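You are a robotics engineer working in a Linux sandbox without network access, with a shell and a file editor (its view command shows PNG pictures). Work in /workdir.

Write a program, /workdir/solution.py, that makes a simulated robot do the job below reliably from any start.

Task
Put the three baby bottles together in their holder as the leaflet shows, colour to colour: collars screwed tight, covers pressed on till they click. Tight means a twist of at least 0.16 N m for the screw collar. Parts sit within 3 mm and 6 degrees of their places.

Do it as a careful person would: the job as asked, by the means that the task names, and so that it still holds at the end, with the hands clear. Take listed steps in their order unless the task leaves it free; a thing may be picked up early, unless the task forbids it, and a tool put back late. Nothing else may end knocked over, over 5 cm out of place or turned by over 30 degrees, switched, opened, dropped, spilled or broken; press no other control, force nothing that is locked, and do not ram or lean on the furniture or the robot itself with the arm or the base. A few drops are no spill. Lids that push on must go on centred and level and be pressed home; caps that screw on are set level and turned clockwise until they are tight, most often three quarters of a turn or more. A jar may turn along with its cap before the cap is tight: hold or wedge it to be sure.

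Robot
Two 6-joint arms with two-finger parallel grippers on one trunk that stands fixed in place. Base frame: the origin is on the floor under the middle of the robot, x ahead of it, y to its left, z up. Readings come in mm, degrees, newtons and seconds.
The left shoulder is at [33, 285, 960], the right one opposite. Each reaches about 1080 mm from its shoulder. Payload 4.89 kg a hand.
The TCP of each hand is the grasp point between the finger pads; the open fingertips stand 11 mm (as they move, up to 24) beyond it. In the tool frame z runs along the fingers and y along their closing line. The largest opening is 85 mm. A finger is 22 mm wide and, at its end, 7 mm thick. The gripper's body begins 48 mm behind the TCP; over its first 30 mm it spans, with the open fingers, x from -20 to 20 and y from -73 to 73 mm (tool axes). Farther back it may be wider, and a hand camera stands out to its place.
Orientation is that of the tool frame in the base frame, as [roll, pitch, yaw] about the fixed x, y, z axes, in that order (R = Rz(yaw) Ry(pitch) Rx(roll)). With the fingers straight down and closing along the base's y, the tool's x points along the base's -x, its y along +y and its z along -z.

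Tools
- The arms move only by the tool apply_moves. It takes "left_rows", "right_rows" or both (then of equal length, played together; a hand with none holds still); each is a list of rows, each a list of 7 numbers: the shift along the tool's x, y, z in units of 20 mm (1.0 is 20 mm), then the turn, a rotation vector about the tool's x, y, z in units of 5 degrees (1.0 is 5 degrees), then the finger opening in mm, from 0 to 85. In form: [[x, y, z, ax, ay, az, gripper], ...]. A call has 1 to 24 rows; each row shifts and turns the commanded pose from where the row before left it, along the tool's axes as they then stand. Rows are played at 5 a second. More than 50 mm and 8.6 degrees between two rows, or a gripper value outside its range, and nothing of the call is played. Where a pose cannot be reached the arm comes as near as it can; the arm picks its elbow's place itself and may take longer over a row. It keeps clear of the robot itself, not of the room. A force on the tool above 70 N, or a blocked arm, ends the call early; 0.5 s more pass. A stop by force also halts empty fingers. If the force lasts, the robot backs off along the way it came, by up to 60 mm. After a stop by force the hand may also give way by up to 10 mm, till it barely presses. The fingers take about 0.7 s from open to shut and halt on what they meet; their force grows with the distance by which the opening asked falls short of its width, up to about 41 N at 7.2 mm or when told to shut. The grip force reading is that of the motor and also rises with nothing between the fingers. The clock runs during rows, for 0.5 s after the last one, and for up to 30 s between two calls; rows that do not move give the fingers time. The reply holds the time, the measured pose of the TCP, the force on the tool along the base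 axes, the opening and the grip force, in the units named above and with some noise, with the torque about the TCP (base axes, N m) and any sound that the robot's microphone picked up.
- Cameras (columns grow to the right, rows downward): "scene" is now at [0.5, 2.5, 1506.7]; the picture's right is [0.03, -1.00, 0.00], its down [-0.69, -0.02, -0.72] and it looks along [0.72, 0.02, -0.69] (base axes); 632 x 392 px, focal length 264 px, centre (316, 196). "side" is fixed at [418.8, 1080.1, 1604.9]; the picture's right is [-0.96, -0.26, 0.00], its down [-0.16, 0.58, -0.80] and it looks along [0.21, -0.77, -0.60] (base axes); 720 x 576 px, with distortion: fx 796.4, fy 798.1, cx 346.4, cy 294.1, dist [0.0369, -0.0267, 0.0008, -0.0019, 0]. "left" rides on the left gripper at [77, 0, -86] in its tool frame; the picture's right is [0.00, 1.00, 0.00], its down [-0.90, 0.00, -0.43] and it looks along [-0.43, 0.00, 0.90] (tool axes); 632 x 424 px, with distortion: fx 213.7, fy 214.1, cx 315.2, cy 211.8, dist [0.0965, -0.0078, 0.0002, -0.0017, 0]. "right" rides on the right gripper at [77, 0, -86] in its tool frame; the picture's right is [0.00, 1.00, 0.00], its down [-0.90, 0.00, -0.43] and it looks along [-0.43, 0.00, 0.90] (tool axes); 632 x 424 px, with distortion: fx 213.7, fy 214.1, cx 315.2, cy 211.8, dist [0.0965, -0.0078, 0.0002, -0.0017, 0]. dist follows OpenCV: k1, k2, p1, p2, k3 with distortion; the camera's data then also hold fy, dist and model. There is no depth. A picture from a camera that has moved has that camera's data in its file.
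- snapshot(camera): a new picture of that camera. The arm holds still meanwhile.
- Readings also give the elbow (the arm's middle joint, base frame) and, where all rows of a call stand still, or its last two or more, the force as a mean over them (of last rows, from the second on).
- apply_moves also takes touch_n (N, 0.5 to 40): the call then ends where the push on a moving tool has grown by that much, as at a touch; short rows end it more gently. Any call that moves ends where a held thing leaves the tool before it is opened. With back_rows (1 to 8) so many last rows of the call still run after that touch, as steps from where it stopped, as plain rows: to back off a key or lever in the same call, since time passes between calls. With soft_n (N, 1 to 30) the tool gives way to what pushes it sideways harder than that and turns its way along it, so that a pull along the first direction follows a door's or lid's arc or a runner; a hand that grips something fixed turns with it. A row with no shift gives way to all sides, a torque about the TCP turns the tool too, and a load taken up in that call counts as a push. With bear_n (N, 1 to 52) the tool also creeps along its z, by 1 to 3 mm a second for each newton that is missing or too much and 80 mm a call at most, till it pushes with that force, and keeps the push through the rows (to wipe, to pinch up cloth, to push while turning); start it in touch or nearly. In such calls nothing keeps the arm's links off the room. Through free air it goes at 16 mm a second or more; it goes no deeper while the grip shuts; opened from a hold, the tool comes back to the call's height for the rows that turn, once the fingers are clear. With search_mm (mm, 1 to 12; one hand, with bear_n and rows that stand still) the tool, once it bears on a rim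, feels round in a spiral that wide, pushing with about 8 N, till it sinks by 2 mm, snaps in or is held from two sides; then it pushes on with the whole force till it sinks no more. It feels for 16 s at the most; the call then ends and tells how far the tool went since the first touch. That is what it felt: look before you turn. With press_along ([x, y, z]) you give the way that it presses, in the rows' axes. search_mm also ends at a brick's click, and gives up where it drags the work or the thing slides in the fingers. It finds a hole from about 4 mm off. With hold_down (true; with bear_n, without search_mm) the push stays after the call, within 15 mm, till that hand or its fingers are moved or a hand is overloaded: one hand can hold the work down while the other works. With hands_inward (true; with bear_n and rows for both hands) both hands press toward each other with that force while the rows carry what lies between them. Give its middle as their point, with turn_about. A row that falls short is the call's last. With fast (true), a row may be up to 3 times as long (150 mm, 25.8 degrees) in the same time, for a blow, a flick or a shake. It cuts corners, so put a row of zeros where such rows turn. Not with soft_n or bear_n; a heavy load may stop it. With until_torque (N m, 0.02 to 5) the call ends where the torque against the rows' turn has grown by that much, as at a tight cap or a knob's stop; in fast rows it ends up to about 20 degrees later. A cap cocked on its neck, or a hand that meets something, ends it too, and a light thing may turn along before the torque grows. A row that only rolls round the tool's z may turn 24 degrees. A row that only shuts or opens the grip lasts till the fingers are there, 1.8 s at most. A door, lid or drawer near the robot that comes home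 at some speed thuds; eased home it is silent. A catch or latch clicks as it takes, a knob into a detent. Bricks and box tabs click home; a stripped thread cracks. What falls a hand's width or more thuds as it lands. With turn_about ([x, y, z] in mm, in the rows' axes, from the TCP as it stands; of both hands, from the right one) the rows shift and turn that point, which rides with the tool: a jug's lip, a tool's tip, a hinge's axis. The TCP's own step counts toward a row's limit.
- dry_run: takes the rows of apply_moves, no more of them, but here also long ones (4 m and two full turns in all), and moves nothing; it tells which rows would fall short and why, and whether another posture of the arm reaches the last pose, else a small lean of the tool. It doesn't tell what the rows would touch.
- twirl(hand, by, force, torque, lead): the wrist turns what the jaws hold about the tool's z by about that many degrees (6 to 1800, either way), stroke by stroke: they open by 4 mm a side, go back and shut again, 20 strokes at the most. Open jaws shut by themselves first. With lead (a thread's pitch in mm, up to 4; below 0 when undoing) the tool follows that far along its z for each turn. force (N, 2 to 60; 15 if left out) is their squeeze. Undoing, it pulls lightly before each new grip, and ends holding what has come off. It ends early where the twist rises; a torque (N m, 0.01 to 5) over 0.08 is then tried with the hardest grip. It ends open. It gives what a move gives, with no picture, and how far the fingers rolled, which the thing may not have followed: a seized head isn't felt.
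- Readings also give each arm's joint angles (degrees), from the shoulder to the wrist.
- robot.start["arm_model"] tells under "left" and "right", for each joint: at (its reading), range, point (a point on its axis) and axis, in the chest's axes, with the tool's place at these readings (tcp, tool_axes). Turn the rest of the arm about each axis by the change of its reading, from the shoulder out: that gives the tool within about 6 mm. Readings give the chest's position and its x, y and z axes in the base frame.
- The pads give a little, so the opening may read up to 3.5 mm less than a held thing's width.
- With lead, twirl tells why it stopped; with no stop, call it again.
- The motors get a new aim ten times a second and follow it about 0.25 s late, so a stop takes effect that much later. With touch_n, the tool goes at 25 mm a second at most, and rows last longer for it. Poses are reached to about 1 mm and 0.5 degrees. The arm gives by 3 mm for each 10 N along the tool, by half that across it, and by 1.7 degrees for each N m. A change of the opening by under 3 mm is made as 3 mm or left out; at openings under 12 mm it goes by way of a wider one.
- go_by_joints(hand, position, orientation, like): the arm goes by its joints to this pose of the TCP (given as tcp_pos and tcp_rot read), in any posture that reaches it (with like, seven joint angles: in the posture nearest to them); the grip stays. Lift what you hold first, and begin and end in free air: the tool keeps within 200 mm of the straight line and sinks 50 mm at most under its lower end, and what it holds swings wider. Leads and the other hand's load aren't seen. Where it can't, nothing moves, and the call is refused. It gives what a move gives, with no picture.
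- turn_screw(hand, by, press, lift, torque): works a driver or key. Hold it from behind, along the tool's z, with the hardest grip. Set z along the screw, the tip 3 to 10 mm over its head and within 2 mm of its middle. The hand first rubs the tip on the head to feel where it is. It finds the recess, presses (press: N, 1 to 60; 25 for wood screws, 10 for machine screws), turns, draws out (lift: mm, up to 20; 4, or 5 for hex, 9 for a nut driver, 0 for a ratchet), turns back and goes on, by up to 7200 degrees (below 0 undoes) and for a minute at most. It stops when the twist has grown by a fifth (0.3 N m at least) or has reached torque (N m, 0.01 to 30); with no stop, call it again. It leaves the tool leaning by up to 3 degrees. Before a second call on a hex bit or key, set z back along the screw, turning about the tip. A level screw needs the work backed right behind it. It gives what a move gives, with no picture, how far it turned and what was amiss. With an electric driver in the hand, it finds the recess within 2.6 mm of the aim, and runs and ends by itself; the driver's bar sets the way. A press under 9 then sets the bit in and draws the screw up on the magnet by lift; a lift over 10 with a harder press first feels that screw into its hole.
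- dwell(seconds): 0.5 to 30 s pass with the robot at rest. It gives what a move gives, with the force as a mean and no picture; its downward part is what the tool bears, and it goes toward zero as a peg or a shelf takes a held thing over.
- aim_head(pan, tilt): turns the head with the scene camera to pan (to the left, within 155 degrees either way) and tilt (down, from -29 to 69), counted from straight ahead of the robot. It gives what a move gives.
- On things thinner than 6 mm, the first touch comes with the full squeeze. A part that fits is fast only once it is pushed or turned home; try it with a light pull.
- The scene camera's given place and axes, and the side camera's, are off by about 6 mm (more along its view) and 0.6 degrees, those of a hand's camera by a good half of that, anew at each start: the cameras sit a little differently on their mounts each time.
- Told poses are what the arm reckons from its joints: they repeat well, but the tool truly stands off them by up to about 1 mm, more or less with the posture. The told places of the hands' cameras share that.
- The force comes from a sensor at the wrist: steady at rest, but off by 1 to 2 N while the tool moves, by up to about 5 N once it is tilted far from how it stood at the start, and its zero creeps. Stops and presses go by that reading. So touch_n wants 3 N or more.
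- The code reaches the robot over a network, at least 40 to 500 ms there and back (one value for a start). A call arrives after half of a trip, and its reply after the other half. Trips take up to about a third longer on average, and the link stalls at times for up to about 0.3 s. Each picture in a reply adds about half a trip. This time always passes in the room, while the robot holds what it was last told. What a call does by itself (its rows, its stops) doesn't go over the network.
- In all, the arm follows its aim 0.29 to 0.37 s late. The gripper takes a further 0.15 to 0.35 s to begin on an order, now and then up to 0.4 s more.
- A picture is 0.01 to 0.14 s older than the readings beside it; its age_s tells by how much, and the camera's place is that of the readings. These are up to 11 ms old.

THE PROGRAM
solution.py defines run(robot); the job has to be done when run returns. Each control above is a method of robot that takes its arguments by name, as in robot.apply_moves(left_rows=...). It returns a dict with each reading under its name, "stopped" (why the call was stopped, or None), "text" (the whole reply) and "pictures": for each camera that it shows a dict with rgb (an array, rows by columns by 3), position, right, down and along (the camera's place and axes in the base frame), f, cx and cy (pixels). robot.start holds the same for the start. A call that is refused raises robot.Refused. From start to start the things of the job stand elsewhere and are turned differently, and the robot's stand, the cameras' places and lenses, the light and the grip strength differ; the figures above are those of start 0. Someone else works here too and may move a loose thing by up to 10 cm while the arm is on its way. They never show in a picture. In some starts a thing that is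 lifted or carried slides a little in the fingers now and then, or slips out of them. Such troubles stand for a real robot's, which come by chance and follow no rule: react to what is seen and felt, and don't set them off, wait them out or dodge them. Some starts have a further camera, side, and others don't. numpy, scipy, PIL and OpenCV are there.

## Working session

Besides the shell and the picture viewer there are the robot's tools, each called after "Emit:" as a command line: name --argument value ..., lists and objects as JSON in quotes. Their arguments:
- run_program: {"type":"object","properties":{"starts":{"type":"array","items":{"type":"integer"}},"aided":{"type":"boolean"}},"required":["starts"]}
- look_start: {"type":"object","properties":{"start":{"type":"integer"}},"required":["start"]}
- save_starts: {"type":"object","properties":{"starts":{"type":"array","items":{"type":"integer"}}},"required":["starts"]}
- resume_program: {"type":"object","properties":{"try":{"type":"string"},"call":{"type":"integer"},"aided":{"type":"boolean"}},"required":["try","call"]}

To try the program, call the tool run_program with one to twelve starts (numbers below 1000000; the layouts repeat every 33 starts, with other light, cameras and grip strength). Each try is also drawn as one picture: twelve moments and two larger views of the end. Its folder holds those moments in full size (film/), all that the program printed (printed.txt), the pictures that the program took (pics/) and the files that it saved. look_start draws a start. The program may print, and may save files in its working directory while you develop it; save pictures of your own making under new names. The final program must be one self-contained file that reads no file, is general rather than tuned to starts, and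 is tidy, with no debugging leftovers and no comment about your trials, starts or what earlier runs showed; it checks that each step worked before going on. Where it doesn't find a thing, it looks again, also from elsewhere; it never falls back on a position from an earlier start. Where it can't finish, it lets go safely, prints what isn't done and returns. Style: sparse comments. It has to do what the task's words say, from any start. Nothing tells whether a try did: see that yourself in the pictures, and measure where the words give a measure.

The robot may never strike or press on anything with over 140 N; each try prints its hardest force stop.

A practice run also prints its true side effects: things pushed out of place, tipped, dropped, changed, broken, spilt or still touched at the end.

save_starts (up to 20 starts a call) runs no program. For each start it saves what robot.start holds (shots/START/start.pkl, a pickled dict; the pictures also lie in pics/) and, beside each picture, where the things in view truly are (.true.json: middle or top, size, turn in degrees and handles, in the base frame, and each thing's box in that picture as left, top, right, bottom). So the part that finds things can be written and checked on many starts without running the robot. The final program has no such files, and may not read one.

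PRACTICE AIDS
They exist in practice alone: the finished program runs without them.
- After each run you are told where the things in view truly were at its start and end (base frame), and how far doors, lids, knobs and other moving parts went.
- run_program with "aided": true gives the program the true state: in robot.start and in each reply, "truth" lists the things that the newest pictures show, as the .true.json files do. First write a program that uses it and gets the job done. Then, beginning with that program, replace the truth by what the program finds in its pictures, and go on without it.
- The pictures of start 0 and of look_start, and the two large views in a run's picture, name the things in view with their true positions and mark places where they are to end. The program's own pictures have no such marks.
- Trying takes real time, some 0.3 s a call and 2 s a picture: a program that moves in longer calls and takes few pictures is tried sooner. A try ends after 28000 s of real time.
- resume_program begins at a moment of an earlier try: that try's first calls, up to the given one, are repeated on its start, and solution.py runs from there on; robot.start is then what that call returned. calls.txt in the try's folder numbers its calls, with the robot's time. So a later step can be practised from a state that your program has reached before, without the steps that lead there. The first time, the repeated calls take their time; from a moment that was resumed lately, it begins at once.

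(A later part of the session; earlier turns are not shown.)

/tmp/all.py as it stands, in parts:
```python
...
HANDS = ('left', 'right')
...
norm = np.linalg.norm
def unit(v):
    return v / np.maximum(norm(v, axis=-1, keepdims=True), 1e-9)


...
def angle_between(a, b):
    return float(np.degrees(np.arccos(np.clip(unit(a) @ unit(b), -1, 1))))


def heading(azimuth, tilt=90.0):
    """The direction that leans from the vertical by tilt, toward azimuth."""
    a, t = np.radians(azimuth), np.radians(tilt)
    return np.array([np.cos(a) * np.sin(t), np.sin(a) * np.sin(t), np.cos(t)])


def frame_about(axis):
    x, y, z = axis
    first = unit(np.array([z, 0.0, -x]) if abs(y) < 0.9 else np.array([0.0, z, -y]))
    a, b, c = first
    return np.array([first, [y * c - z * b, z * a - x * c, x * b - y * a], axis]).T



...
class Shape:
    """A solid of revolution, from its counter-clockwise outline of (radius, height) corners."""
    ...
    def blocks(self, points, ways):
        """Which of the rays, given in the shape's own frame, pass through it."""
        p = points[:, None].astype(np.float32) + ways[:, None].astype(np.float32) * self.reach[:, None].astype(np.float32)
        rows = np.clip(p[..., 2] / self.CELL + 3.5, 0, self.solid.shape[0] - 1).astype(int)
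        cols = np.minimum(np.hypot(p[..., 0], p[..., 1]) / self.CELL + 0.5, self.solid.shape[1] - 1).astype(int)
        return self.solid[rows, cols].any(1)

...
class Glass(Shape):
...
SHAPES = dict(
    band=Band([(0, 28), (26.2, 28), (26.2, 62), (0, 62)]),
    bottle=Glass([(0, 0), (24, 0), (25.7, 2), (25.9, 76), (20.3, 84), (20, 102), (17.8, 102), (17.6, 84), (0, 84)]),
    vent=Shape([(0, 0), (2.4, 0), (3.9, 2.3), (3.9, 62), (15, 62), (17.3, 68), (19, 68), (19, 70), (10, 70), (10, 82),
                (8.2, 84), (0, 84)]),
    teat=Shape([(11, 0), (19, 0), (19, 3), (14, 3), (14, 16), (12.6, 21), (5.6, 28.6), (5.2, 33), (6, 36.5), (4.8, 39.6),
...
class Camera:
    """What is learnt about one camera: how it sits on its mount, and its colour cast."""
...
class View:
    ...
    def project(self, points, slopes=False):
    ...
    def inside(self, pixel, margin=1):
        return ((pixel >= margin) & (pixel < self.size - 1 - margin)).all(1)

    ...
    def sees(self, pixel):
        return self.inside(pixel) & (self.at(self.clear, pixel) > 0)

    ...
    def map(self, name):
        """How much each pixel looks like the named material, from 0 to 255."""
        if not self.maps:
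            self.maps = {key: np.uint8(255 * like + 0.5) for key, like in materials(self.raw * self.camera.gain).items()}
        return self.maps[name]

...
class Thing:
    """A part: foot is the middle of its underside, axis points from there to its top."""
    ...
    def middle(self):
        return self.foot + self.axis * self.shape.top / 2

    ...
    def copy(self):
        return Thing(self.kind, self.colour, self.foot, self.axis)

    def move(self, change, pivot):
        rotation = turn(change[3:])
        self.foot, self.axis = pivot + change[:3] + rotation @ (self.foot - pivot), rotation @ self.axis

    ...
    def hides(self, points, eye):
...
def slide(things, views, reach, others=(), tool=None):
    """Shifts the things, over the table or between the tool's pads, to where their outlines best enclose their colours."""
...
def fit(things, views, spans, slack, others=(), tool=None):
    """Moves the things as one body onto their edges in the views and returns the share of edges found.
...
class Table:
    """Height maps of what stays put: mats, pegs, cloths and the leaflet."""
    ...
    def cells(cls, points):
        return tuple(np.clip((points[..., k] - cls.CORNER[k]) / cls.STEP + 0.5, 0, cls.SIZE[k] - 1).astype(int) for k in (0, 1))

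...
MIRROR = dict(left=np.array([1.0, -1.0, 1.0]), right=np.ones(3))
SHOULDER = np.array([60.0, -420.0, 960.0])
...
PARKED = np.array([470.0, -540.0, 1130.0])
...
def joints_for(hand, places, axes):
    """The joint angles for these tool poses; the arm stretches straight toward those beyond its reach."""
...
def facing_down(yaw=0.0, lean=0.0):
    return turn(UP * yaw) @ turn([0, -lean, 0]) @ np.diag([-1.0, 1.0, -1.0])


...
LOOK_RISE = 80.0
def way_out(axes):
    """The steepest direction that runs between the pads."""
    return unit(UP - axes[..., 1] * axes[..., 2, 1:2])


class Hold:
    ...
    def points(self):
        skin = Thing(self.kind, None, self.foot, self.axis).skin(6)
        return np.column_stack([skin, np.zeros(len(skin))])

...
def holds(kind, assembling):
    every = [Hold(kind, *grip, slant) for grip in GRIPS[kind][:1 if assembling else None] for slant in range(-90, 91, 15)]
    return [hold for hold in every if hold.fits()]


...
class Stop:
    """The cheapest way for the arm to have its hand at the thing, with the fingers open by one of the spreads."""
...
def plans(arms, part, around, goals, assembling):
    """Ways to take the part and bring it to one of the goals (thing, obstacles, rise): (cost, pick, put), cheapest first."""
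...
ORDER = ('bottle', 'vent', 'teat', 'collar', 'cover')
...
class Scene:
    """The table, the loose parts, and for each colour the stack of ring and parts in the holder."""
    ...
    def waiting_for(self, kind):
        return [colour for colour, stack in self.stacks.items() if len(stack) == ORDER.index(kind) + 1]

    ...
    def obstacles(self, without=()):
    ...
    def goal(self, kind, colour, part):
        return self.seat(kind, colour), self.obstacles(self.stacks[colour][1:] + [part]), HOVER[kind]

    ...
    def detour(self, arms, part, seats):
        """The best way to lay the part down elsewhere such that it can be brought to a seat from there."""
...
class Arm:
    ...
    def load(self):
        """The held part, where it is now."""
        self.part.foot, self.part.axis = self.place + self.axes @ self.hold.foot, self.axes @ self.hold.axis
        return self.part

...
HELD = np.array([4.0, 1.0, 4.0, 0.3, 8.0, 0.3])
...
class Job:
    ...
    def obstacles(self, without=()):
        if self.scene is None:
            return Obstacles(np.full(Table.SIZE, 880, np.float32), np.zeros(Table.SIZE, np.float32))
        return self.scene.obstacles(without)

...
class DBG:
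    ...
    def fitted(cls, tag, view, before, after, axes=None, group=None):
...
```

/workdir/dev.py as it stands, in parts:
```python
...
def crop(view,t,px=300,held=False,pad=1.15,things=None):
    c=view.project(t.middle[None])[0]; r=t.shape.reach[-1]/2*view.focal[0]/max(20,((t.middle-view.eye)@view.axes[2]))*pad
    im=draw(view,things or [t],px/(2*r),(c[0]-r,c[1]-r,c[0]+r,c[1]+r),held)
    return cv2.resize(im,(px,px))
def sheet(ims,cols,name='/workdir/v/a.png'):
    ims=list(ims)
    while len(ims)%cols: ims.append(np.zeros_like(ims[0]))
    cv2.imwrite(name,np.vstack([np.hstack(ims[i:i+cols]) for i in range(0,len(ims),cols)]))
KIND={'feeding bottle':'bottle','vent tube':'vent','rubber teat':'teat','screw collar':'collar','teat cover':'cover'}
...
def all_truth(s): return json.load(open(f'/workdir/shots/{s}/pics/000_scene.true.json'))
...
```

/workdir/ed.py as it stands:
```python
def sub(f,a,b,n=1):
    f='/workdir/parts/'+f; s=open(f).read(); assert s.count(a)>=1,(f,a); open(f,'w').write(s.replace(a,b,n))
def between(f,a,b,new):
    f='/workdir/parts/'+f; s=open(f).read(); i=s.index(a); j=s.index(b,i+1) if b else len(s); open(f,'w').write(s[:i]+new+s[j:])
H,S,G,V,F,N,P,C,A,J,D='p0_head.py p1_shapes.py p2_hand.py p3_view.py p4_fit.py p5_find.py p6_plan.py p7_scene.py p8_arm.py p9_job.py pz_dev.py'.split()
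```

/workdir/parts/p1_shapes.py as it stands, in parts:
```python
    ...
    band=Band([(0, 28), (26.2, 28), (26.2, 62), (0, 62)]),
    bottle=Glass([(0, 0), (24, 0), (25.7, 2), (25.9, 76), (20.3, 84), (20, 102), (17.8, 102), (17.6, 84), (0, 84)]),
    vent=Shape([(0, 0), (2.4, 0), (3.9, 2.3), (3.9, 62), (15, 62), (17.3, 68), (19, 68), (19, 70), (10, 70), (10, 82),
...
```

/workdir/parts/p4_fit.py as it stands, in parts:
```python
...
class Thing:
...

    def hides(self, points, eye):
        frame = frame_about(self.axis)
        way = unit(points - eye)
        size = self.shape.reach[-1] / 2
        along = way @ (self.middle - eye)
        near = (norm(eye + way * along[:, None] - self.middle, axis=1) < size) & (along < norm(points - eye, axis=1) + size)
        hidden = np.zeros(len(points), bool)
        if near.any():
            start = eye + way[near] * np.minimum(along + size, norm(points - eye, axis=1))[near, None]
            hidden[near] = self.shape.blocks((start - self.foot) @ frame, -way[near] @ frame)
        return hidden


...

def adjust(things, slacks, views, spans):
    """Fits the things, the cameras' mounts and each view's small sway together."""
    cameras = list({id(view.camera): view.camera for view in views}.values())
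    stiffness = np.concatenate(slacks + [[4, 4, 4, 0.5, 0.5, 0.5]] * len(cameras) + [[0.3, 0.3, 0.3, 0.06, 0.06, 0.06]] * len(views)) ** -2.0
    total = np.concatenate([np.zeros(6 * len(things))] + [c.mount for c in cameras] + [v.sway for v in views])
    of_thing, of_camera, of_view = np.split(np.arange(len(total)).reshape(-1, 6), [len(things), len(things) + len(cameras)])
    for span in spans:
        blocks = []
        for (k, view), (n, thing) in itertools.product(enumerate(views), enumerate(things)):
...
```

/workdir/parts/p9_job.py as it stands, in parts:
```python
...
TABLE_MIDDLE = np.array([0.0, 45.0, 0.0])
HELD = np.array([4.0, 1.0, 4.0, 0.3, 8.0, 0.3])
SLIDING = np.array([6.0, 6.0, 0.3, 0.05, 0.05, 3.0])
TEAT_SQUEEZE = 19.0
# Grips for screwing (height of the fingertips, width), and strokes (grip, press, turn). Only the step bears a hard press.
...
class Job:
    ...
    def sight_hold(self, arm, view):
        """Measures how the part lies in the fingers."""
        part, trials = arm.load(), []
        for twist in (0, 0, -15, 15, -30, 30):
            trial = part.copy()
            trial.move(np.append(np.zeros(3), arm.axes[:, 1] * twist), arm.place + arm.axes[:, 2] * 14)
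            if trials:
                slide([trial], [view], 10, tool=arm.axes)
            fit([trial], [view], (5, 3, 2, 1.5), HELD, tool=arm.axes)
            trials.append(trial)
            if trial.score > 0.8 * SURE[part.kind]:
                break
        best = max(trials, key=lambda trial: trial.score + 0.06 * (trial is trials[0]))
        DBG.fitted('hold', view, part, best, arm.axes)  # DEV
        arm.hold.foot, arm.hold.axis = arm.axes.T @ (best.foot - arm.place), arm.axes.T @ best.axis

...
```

View /workdir/v/a.png

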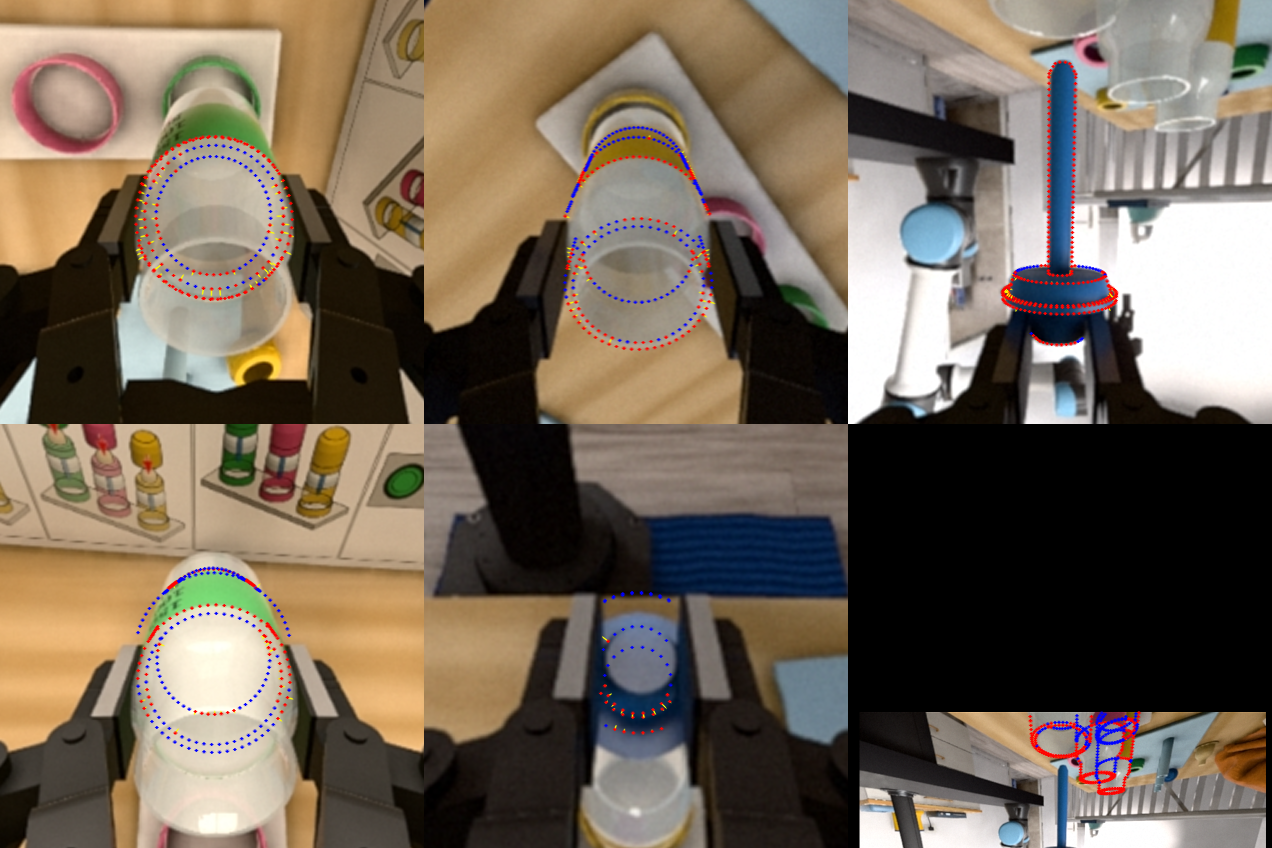

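```bash
cd /workdir && cat > holdset.py <<'E'
import dev; from dev import *
import re
out=[]
for d in sorted(glob.glob('runs/02[0-9]_start*')+glob.glob('runs/0[3-9][0-9]_start*')):
    if not os.path.exists(d+'/log.pkl'): continue
    L,P=pickle.load(open(d+'/log.pkl','rb')); last=-9
    for l in L:
        if l[0]=='fit' and l[2]=='hold' and P[l[3]]['truth']:
            i=l[3]; first=i!=last+1; last=i
            p=P[i]; k,c,f,a=l[4][0]; b=Thing(k,c,*l[5]); after=Thing(k,c,f,a)
            T=[t for t in p['truth'] if KIND.get(t['name'])==k]
            if not T: continue
            t=min(T,key=lambda t:norm(p['tcp']-t['centre']))
            if norm(p['tcp']-t['centre'])>70: continue
            q=dict(p); q['truth']=None; q['mount']=p['mount']
            out.append(dict(run=d[5:],i=i,first=first,pic=q,kind=k,colour=c,before=(b.foot,b.axis),after=(f,a),centre=np.array(t['centre']),tilt=t['tilt'],score=l[6],seen=l[7]))
pickle.dump(out,open('v/holds.pkl','wb'))
for k in ORDER:
    R=[o for o in out if o['kind']==k and o['first']]
    D=np.array([np.append((o['centre']-Thing(k,None,*o['before']).middle)@o['pic']['axes'],o['tilt']-Thing(k,None,*o['before']).tilt) for o in R])
    big=(abs(D[:,:3]).max(1)>3.5)|(abs(D[:,3])>4)
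    print(k,len(R),'mean',D[~big].mean(0),'sd',D[~big].std(0),'scores',np.percentile([o['score'] for o in R],[0,10,50]))
    for o,x in zip(R,D):
        if abs(x[:3]).max()>3.5 or abs(x[3])>4: print('    ',o['run'],o['i'],x.round(1),'slant %.0f'%np.degrees(np.arcsin(-(o['before'][1]@o['pic']['axes'])[0])),'fit err',(Thing(k,None,*o['after']).middle-o['centre']).round(1),'%.0f/%d'%(Thing(k,None,*o['after']).tilt,o['tilt']))
E
python holdset.py
```

```text
bottle 45 mean [0.19 0.05 0.16 0.16] sd [0.91 0.46 0.54 0.46] scores [0.27 0.39 0.51]
     022_start4 19 [ -0.2  -0.6 -15.5  15.9] slant -17 fit err [11.   5.9 -4.6] 20/16
     022_start6 13 [ 0.2  0.1 21.7  0.7] slant -0 fit err [ 1.6 -0.2  4. ] 9/1
     022_start9 16 [-0.2  0.4 20.3  0.5] slant -0 fit err [-1.4  1.2  7.2] 10/1
vent 46 mean [0.02 0.04 0.54 0.5 ] sd [0.93 0.71 0.65 0.71] scores [0.26 0.5  0.7 ]
     022_start6 47 [ -0.2   0.1 -12.8  19.9] slant -41 fit err [-10.7   0.2  -9. ] 81/97
     022_start9 49 [-1.9  0.5  5.2 10.7] slant 75 fit err [-0.4  0.1 -0.5] 11/11
teat 37 mean [-0.03  0.03 -0.19  0.5 ] sd [1.01 0.56 0.59 0.68] scores [0.67 0.69 0.89]
     020_start1 39 [-5.7 -1.5 -0.8 17.8] slant -0 fit err [ 3.1  3.7 -4. ] 17/18
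collar 35 mean [0.23 0.   0.19 0.8 ] sd [0.88 0.45 0.63 1.01] scores [0.52 0.56 0.69]
cover 33 mean [ 0.15  0.01 -0.16  0.31] sd [0.84 0.42 0.69 0.53] scores [0.33 0.38 0.49]
```

```bash
cd /workdir && python - <<'E'
from ed import *
sub(F,"""    def hides(self, points, eye):
        frame = frame_about(self.axis)
""","""    def hides(self, points, eye, shape=None):
        frame = frame_about(self.axis)
""")
sub(F,"hidden[near] = self.shape.blocks(","hidden[near] = (shape or self.shape).blocks(")
sub(S,"    bottle=Glass(","    shoulder=Shape([(0, 62), (26, 62), (26, 76), (0, 76)]),\n    bottle=Glass(")
sub(F,"def adjust(things",'''def coloured(thing, points, eye):
    """Which of the points lie behind the thing's coloured part."""
    if thing.kind == 'bottle':
        return thing.hides(points, eye, SHAPES['band']) & ~thing.hides(points, eye, SHAPES['shoulder'])
    return thing.hides(points, eye)


def fit_held(part, view):
    """Where the part lies between the pads; it may have slid down or swung since it was where it is thought to be."""
    place, axes = view.tool
    sight = frame_about(unit(part.heart - view.eye))
    steps = np.arange(-0.6, 0.6, 0.018)
    screen = view.eye + 400 * np.stack(np.broadcast_arrays(steps[:, None], steps, 1), -1).reshape(-1, 3) @ sight.T
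    pixel = view.project(screen)
    like = view.like([dict(beige='rubber').get(part.colour, part.colour)], pixel)[0]
    worth = (like - 0.5 * view.sees(pixel)) * view.inside(pixel)
    worth /= max(coloured(part, screen, view.eye).sum(), 100)
    down, trials = -way_out(axes), []
    for drop, swing in [(0, 0)] + list(itertools.product((0, 11, 22), (0, -12, 12, -25, 25))):
        trial = part.copy()
        trial.move(np.append(down * drop, axes[:, 1] * swing), place + axes[:, 2] * 14)
        if trials:
            slide([trial], [view], 6, tool=axes)
        fit([trial], [view], (4, 3, 2, 1.5), HELD, tool=axes)
        shift = trial.heart - part.heart
        unlikely = norm(shift) / W[0] + norm(shift - down * max(shift @ down, 0)) / W[1] + angle_between(trial.axis, part.axis) / W[2]
        trials.append((W[3] * worth[coloured(trial, screen, view.eye)].sum() + trial.score * trial.seen ** W[4] / 100 ** W[4] - unlikely, trial))
    return max(trials, key=lambda trial: trial[0])[1]


W = [300, 100, 200, 1, 0.5]


def adjust(things''')
sub(J,"HELD = np.array([4.0, 1.0, 4.0, 0.3, 8.0, 0.3])\n","")
sub(F,"HEART =","HELD = np.array([4.0, 1.0, 4.0, 0.3, 8.0, 0.3])\nSLIDING = np.array([6.0, 6.0, 0.3, 0.05, 0.05, 3.0])\nHEART =")
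sub(J,"SLIDING = np.array([6.0, 6.0, 0.3, 0.05, 0.05, 3.0])\n","")
between(J,"        part, trials = arm.load(), []\n","        DBG.fitted('hold'","        part = arm.load()\n        best = fit_held(part, view)\n")
E
cat > t_hold.py <<'E'
import dev; from dev import *
H=pickle.load(open('v/holds.pkl','rb')); rng=np.random.default_rng(0)
def hv(o):
    p=dict(o['pic']); p['rgb']=cv2.imdecode(p['rgb'],1); c=Camera(); c.mount,c.gain=p['mount'],p['gain']
    v=View(p,c,(p['tcp'],p['axes']),p['width']); v.pic=p; return v
if __name__=='__main__':
  for k in sys.argv[1].split(','):
    for pert in (0,1):
        E=[];bad=[];t0=time.time()
        for n,o in enumerate(H):
            if o['kind']!=k or not o['first']: continue
            v=hv(o); b=Thing(k,o['colour'],*o['before']); ax=v.tool[1]
            real=norm(b.middle-o['centre'])>4
            if pert and not real: b.move(np.append(way_out(ax)*rng.uniform(0,22 if k=='bottle' else 8)+ax[:,0]*rng.normal(0,1.5),ax[:,1]*rng.uniform(-18,18)*(rng.random()<.6)),v.tool[0]+ax[:,2]*14)
            t=fit_held(b,v); e=np.append((t.middle-o['centre'])@ax,t.tilt-o['tilt']); E.append(e)
            if norm(e[:3])>4 or abs(e[3])>5: bad.append(f"{n}:{o['run'][:3]}s{o['run'][9:]}p{o['i']} {e.round()}")
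        E=np.array(E); ok=(norm(E[:,:3],axis=1)<=4)&(abs(E[:,3])<=5)
        print(k,pert,len(E),'mean',E[ok].mean(0).round(1),'sd',E[ok].std(0).round(1),'%.2fs'%((time.time()-t0)/len(E)),*bad,flush=True)
E
export OMP_NUM_THREADS=1 OPENBLAS_NUM_THREADS=1; python t_hold.py bottle,teat > /tmp/a.txt & python t_hold.py vent,collar,cover > /tmp/b.txt; wait; cat /tmp/a.txt /tmp/b.txt
```

```text
bottle 0 45 mean [-1.   0.1  0.6  0.2] sd [0.8 0.7 0.8 0.6] 0.51s 122:022s4p19 [ -1.  -1.  18. -16.] 174:022s7p18 [-4. -1.  4. -1.]
bottle 1 45 mean [-1.   0.1  0.6  0.2] sd [0.8 0.8 0.9 0.5] 0.49s 47:020s6p13 [-2.  0.  6.  2.] 74:021s3p13 [-4.  0.  7.  1.] 122:022s4p19 [ -1.  -1.  18. -16.] 174:022s7p18 [-4. -1.  4. -1.] 176:022s7p25 [-4. -0.  9.  3.] 191:022s9p13 [-3.  0.  5.  3.]
teat 0 37 mean [-0.8  0.1  1.   0.2] sd [0.9 0.8 0.8 1. ] 0.21s
teat 1 37 mean [-0.8  0.2  0.9  0.3] sd [0.9 0.7 0.8 0.9] 0.21s 55:020s6p50 [ 7. -0. -3. 21.] 97:021s8p43 [-2. -2.  3.  2.]
vent 0 46 mean [-0.4  0.  -0.2  0.3] sd [1.  0.9 1.1 0.9] 0.27s 52:020s6p37 [-5.  1.  0.  4.] 162:022s6p47 [ -2.  -0.  13. -17.] 164:022s6p56 [-5.  0. -1.  4.]
vent 1 46 mean [-0.4  0.1 -0.3  0.5] sd [1.2 0.8 1.1 1.1] 0.26s 160:022s6p41 [ 3.  1. -9.  4.] 162:022s6p47 [ -2.  -0.  13. -17.] 164:022s6p56 [-4.  0. -2.  3.] 180:022s7p44 [-11.  -1.   8.  16.]
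collar 0 35 mean [-0.3  0.2 -0.6 -0.4] sd [0.8 0.7 0.5 0.8] 0.27s
collar 1 35 mean [-0.2  0.2 -0.7 -0.4] sd [0.8 0.7 0.5 0.8] 0.29s
cover 0 33 mean [-1.2  0.6  0.7 -0. ] sd [0.8 0.9 0.7 0.6] 0.24s 119:022s0p70 [-4. -0.  1.  0.]
cover 1 33 mean [-1.3  0.6  0.8  0.1] sd [0.8 0.9 0.7 0.6] 0.23s 31:020s10p71 [ 3.  0. -5. 10.] 57:020s6p61 [10.  1. -6. 21.] 86:021s3p61 [ 8.  1. -7. 18.] 103:021s8p64 [ 3.  0. -3.  7.] 119:022s0p70 [ 1.  0. -4.  9.]
```

```bash
cd /workdir && cat > v_hold.py <<'E'
from t_hold import *
ims=[]
for n in map(int,sys.argv[1:]):
    o=H[n]; v=hv(o); b=Thing(o['kind'],o['colour'],*o['before']); t=fit_held(b,v)
    print(n,'slant %.0f'%np.degrees(np.arcsin(-(b.axis@v.tool[1])[0])),'nominal err',((b.middle-o['centre'])@v.tool[1]).round(1),'%.0f/%d'%(b.tilt,o['tilt']),'s%.2f/%d'%(t.score,t.seen))
    ims.append(crop(v,t,400,True,1.2))
sheet(ims,min(3,len(ims)))
E
python v_hold.py 52 164 160 174 119 180
```

```text
52 slant 15 nominal err [-1.1  1.3 -0.1] 0/2 s0.68/106
164 slant -0 nominal err [-1.3 -0.4 -0.4] 0/1 s0.65/72
160 slant -60 nominal err [ 2.   0.4 -0.8] 0/2 s0.20/40
174 slant 75 nominal err [ 0.4 -0.6 -1.6] 90/90 s0.49/132
119 slant -0 nominal err [-0.4  0.1  0. ] 0/0 s0.39/95
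180 slant 30 nominal err [-1.5 -1.  -0.1] 0/0 s0.55/127
```

View /workdir/v/a.png

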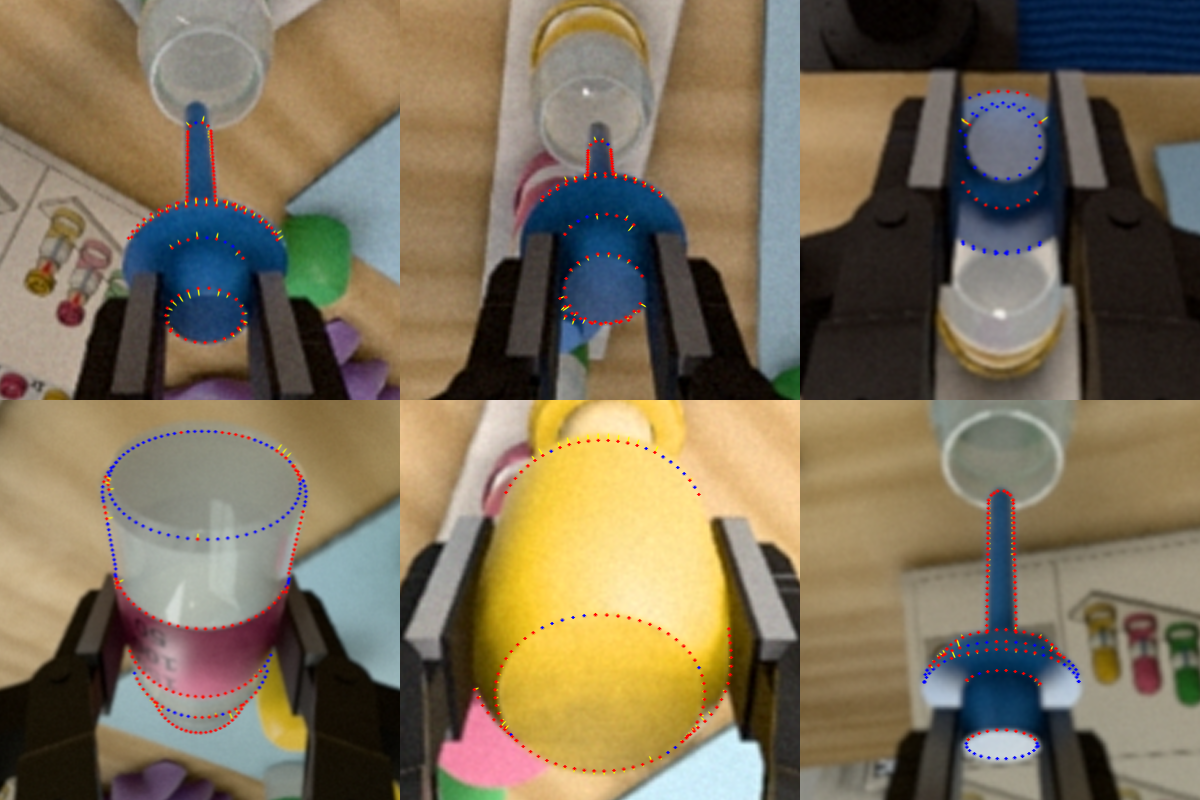

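```bash
cd /workdir && grep -v " stack \| holder \|CHECK" runs/022_start4/trace.txt | cut -c1-170 | sed -n '/c141 plan aside/,/c2[6-9][0-9]/p' | head -32; cat > map.py <<'E'
import dev; from dev import *
# map.py run time : scene as last logged before that time
def scene_at(run,t):
    d=sorted(glob.glob(f'/workdir/runs/{run}*'))[0]; L,P=pickle.load(open(d+'/log.pkl','rb')); sv=pickle.load(open(d+'/points.pkl','rb'))
    tab=Table.__new__(Table); tab.__dict__.update(sv['table']); tab.pegs=[Thing(*x) for x in tab.pegs]
    p=sv[max(k for k in sv if k!='table' and k<=t)]
    sc=Scene(tab,[Thing(*x) for x in p['loose']]); sc.stacks={c:[Thing(*x) for x in s] for c,s in p['stacks'].items()}
    return sc,L,P
class FakeArm:
    def __init__(s,h): s.hand=h; s.joints=joints_for(h,PARKED*MIRROR[h],facing_down()); s.failures=collections.Counter(); s.place=PARKED*MIRROR[h]
ARMS=[FakeArm(h) for h in HANDS]
def plot(sc,name='v/a.png',extra=()):
    o=sc.obstacles(); h=np.maximum(o.heights,o.ground); im=cv2.applyColorMap(np.uint8(np.clip((h-738)*2,0,255)),cv2.COLORMAP_TURBO); im[sc.table.inland==0]//=2
    for p in extra: im[Table.cells(p)]=255
    cv2.imwrite(name,cv2.resize(im[10:420,40:800][::-1,::-1],None,fx=1.6,fy=1.6,interpolation=cv2.INTER_NEAREST))
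if __name__=='__main__':
    sc,L,P=scene_at(sys.argv[1],int(sys.argv[2])); plot(sc)
    for t in sc.loose: print(t.kind,t.middle.round(),t.axis.round(2)) if t.kind==sys.argv[3] else 0
E
python map.py 022_start4 230 vent
```

```text
 321.3 c141 plan aside <blue vent [ 636.3 -332.6  761.7] t77 s0.75> right -75 0.53 0.60 <blue vent [ 572.  -474.   753.7] t77 s0.00>
 351.6 c145    p38 target blue vent s0.87/110 d [0.5 0.2 0. ] a0.8 err [ 0.7 -0.3  1. ] tilt 77/77
 360.1 c149 at part [ 0.06  0.09 -0.1 ] None
 361.9 c150 gripped 7.90 [-0.5 -0.1 -0.1]
 369.7 c155    p39 hold blue vent s0.86/55 d [-1.3 -0.3  1.4] a2.6 err [ 0.3 -0.2  1.1] tilt 80/80
 378.0 c159 laid [-0.07  0.06  0.21] stop15 touch [-0.3 -0.8  0.9] 7.90
 398.5 c170 search [<blue vent [ 571.  -474.5  753.6] t77 s0.75>]
 398.5 c170 plan <blue vent [ 571.  -474.5  753.6] t77 s0.75> right -15 8.04 1.24 
 409.0 c174    p44 target blue vent s0.90/110 d [ 1.4  0.2 -0.1] a0.6 err [ 1.4 -0.3  0.2] tilt 77/77
 414.8 c176 at part [ 0.44 -0.06  0.24] None
 416.6 c177 gripped 19.50 [-0.4  0.3  2. ]
 425.0 c180    TEXT stop17 the held thing left the tool; the commanded pose is now the measured one
 426.7 c181 MISHAP the vent slipped out of the fingers
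 442.1 c189    p48 placed blue vent s0.06/260 d [-1.1 -0.7  0. ] a1.8 err [ -6.3 157.3  72. ] tilt 2/84
 442.1 c189 search []
 495.8 c215 search hunt []
 495.8 c215 plan <blue vent [ 697.  -277.6  761. ] t76 s0.78> right 30 6.19 2.23 
 505.3 c218    p61 review blue vent s0.30/45 d [ 0.8 -0.  -0.1] a1.5 err [ 3.4 16.6 -0.1] tilt 75/77
 505.3 c218    p61 target blue vent s0.95/78 d [-0.3  0.3  0.2] a0.7 err [-0.3 -0.4 -0.1] tilt 76/77
 513.9 c222 at part [-0.86  0.07 -0.05] None
 515.6 c223 gripped 19.50 [-0.4  1.  -2.7]
 526.0 c228    p62 hold blue vent s0.89/39 d [ 0.3  0.4 -0.7] a0.9 err [-0.2 -1.1  1.7] tilt 1/1
 533.0 c230 lowered [0.21 0.27 1.42] stop22 touch [-1.6 -2.   0.5] 19.50
 537.1 c233    p63 placed blue vent s0.84/48 d [-0.2  0.7  0.7] a2.5 err [-1.8 -0.1  0.8] tilt 2/0
 552.7 c241 search [<blue vent [ 601.9 -188.3  762. ] t76 s0.80>]
 552.7 c241 MISHAP the fingers cannot get at the vent
 571.8 c249 search [<blue vent [ 601.8 -188.3  761.8] t76 s0.79>]
 571.8 c249 MISHAP the fingers cannot get at the vent
 594.7 c258 search [<blue vent [ 633.7 -128.4  756.8] t84 s0.74>]
 594.7 c258 MISHAP the fingers cannot get at the vent
 618.9 c267    p79 placed blue vent s0.80/190 d [-0.8  0.2  1.6] a1.1 err [ 0.5 -1.   1.6] tilt 1/0
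vent [ 604. -171.  761.] [0.97 0.03 0.23]
vent [ 697. -278.  761.] [-0.12 -0.96  0.23]
vent [ 602. -188.  762.] [ 0.93 -0.28  0.23]
```

View /workdir/v/a.png

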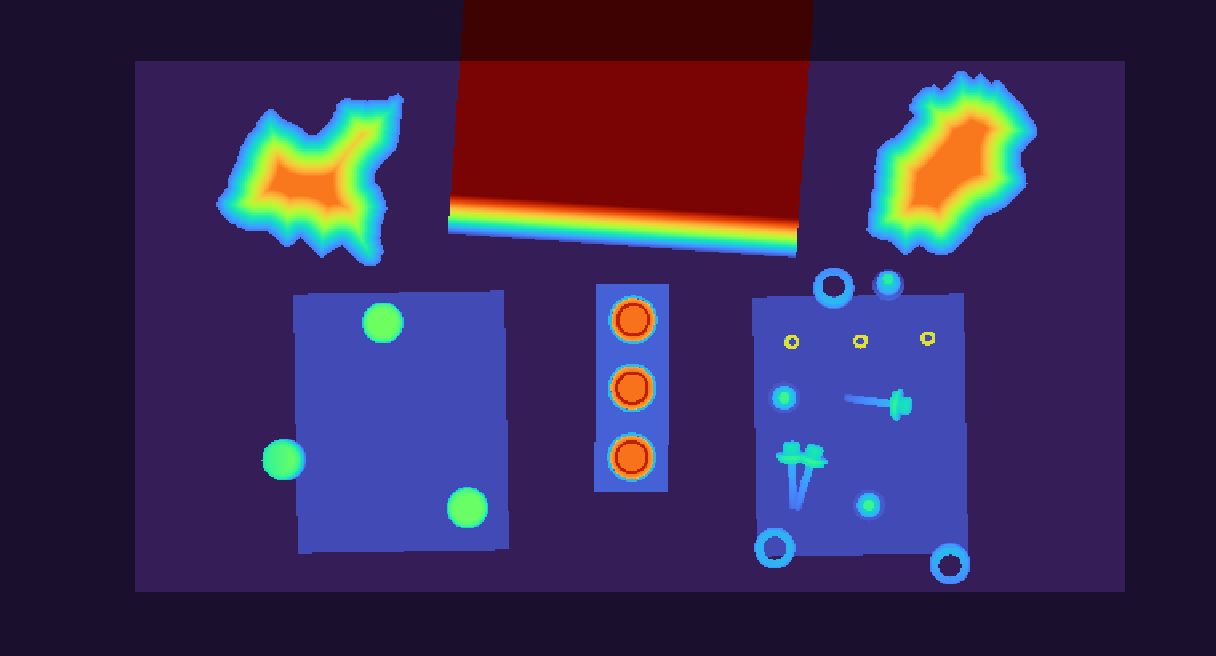

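```bash
cd /workdir && cat > t1.py <<'E'
from map import *
sc,L,P=scene_at('022_start4',262)
for part in sc.loose:
    if part.kind!='vent': continue
    print(part.middle.round(),part.axis.round(2))
    around=sc.around(part); goals=[sc.goal('vent',c,part) for c in sc.waiting_for('vent')]
    for arm in ARMS:
        print(arm.hand,[(h.slant,h.width,round(s.cost)) for h in holds('vent',False) for s in [Stop(arm,h,part,around,(20,9),LOOK_RISE)] if s.cost<np.inf])
    t0=time.time(); print(next(plans(ARMS,part,around,goals,True),None)); print(sc.detour(ARMS,part,goals),time.time()-t0)
plot(sc)
E
python t1.py; grep -v " stack \| holder \|CHECK" runs/022_start4/trace.txt | cut -c1-170 | sed -n '/c258 MISHAP/,$p' | head -5;  grep  CHECK runs/022_start4/trace.txt | sed -n '8,14p'
```

```text
[ 602. -188.  762.] [ 0.93 -0.28  0.23]
left [(-90, 20, 5), (-75, 20, 3), (-60, 20, 12), (75, 20, 3), (90, 20, 5), (-90, 8, 5), (-75, 8, 11), (75, 8, 10), (90, 8, 5), (-90, 8, 3), (-75, 8, 2), (75, 8, 3), (90, 8, 3)]
right [(-90, 20, 3), (-75, 20, 1), (-60, 20, 2), (-45, 20, 4), (60, 20, 2), (75, 20, 2), (90, 20, 4), (-90, 8, 4), (-75, 8, 9), (75, 8, 9), (90, 8, 3), (-90, 8, 1), (-75, 8, 1), (75, 8, 2), (90, 8, 2)]
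(np.float64(15.825704490909631), <dev.Stop object at 0x7f17a55554f0>, <dev.Stop object at 0x7f17a5555590>)
(np.float64(24.455985100991057), <dev.Stop object at 0x7f17a50ee490>, <dev.Stop object at 0x7f17a50ee990>) 26.885253190994263
[ 634. -128.  757.] [0.01 0.99 0.11]
left [(-90, 20, 3), (-75, 20, 2), (90, 20, 2), (-90, 8, 2), (90, 8, 3), (-90, 8, 3), (-75, 8, 11), (75, 8, 10), (90, 8, 2)]
right [(-90, 20, 1), (-75, 20, 1), (90, 20, 2), (-90, 8, 2), (90, 8, 1), (-90, 8, 1), (-75, 8, 9), (75, 8, 11), (90, 8, 2)]
(np.float64(25.66049969602513), <dev.Stop object at 0x7f17a5556030>, <dev.Stop object at 0x7f17a5555e50>)
(np.float64(25.118369477548026), <dev.Stop object at 0x7f17a50eff70>, <dev.Stop object at 0x7f17a50ee030>) 18.37924289703369
 594.7 c258 MISHAP the fingers cannot get at the vent
 618.9 c267    p79 placed blue vent s0.80/190 d [-0.8  0.2  1.6] a1.1 err [ 0.5 -1.   1.6] tilt 1/0
 618.9 c267 plan <beige teat [ 847.4 -290.9  764.9] t13 s0.93> right 0 2.20 1.79 
 624.7 c270    p80 target beige teat s1.09/85 d [0.5 0.5 0.2] a0.3 err [-0.1 -0.4  1. ] tilt 13/13
 633.1 c274 at part [-0.29 -0.09  0.52] None
 495.8 c215 CHECKPOINT
 537.1 c233 CHECKPOINT
 552.7 c241 CHECKPOINT
 571.8 c249 CHECKPOINT
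 594.7 c258 CHECKPOINT
 618.9 c267 CHECKPOINT
 656.5 c287 CHECKPOINT
```

```bash
cd /workdir && grep -B7 "missed the teat" runs/022_start6/trace.txt | cut -c1-150; grep -h "search \[" runs/02[012]*/trace.txt | wc -l; grep -h "has been moved" runs/02[012]*/trace.txt; python - <<'E'
from dev import *
for s in range(20):
    T=[t for t in all_truth(s) if t['name']=='bottle holder'] if os.path.exists(f'shots/{s}') else []
    if isinstance(all_truth(s),dict): print(all_truth(s).keys()); break
    for t in T:
        c=np.array(t['centre']); r=[c+heading(t['yaw'])*86*k for k in (-1,0,1)]
        print(s,round(max(min(norm((p-SHOULDER*MIRROR[h])[:2]) for h in HANDS) for p in r)),end='; ')
E
grep -h "on collar\|turned" runs/022_start[056]/trace.txt | cut -c14-110 | head -24
```

```text
 511.9 c256    p61 placed blue vent s0.83/200 d [0.1 0.1 0.3] a0.8 err [0.3 1.  0.3] tilt 1/0
 511.9 c256 CHECKPOINT
 511.9 c256 plan <beige teat [ 806.8 -192.8  767.6] t1 s1.00> right 15 1.88 1.26 
 518.0 c259    p62 target beige teat s1.05/88 d [0.3 0.2 0.3] a0.5 err [ 1.1  0.4 -0.1] tilt 1/0
 525.4 c263 at part [-0.5   0.3  -0.16] None
 526.9 c264 gripped 19.20 [-0.1  0.7  0.2]
 545.2 c275 search [<beige teat [ 744.6 -220.7  767.1] t0 s1.09>]
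 545.2 c275 MISHAP the fingers missed the teat
21
 140.1 c52 MISHAP the holder has been moved
 126.0 c52 MISHAP the holder has been moved
 377.0 c187 MISHAP the holder has been moved
n collar [-0.31 -0.07 -0.12] 49.10 [-0.4 -0.8  1.2] [ 0.14 -0.05  0.03]
urned [-0.5  0.  21.2] 319.69 False 49.10 [ 0.1 -0.7  8.6] [0.08 0.16 0.02]
n collar [-0.31  0.03 -0.06] 44.80 [ 0.7 -0.5  0.7] [0.09 0.1  0.  ]
urned [ 1.2 -1.  33.2] 599.44 False 44.40 [-1.  -1.1 34.4] [0.26 0.19 0.16]
n collar [ 0.29 -0.27 -0.29] 44.80 [-0.4 -0.4  1.1] [ 0.09 -0.06  0.01]
urned [ 1.8 -0.8 36.3] 622.09 True 44.80 [-2.6 -0.3  5. ] [ 0.05  0.1  -0.05]
n collar [-0.1  -0.31  0.75] 49.10 [-0.3 -0.6  0. ] [ 0.06 -0.05  0.02]
urned [-0.2 -0.3 22.1] 319.73 False 49.10 [-1.4 -1.3 10.4] [0.03 0.01 0.05]
n collar [ 0.4   0.09 -0.06] 44.80 [ 0.  -0.7 -0.5] [ 0.08 -0.01  0.03]
urned [ 2.3  0.2 34.1] 541.10 True 44.80 [-2.1 -1.3  3.3] [-0.07  0.11 -0.04]
n collar [-0.03 -0.98 -0.48] 49.10 [-0.1 -0.8  0.7] [ 0.14 -0.01  0.  ]
urned [ 0.8 -0.7 20.6] 319.77 False 48.90 [ 0.2 -0.2  9.2] [0.13 0.02 0.03]
n collar [-0.03 -0.18  0.04] 44.40 [-0.3 -0.9  2.1] [ 0.14 -0.05  0.02]
urned [ 1.2 -1.2 34. ] 558.48 True 44.00 [-0.5 -0.4  4.5] [ 0.26  0.17 -0.01]
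n collar [ 0.35 -0.27  0.58] 49.10 [0.4 0.4 0.8] [-0.06  0.06  0.04]
urned [ 0.   0.2 22. ] 319.43 False 49.10 [-0.2  1.2  9.4] [-0.06  0.22  0.05]
n collar [-0.05 -0.57  0.54] 44.80 [0.2 0.6 2.9] [-0.08  0.03  0.03]
urned [ 0.7  0.2 33.9] 541.66 True 44.80 [-1.2 -0.8  4.1] [-0.14  0.21 -0.02]
n collar [ 0.1  -0.21 -0.04] 48.30 [0.5 0.1 0.8] [0.01 0.1  0.02]
urned [ 0.8  0.1 21.7] 320.07 False 48.30 [ 0.6  0.4 12. ] [-0.18  0.17  0.03]
n collar [-0.    0.09  0.84] 44.80 [0.1 0.9 0.8] [-0.14  0.02  0.02]
urned [ 2.1 -0.6 34. ] 542.51 True 44.80 [-1.8 -0.5  4.9] [-0.2   0.11 -0.03]
n collar [ 0.19  0.03 -0.11] 48.30 [0.7 0.6 0.5] [-0.12  0.12  0.  ]
urned [ 0.3  0.1 21.5] 319.59 False 48.30 [-0.6  0.4  9.4] [-0.22  0.21  0.05]Traceback (most recent call last):
  File "<stdin>", line 3, in <module>
TypeError: string indices must be integers, not 'str'
```

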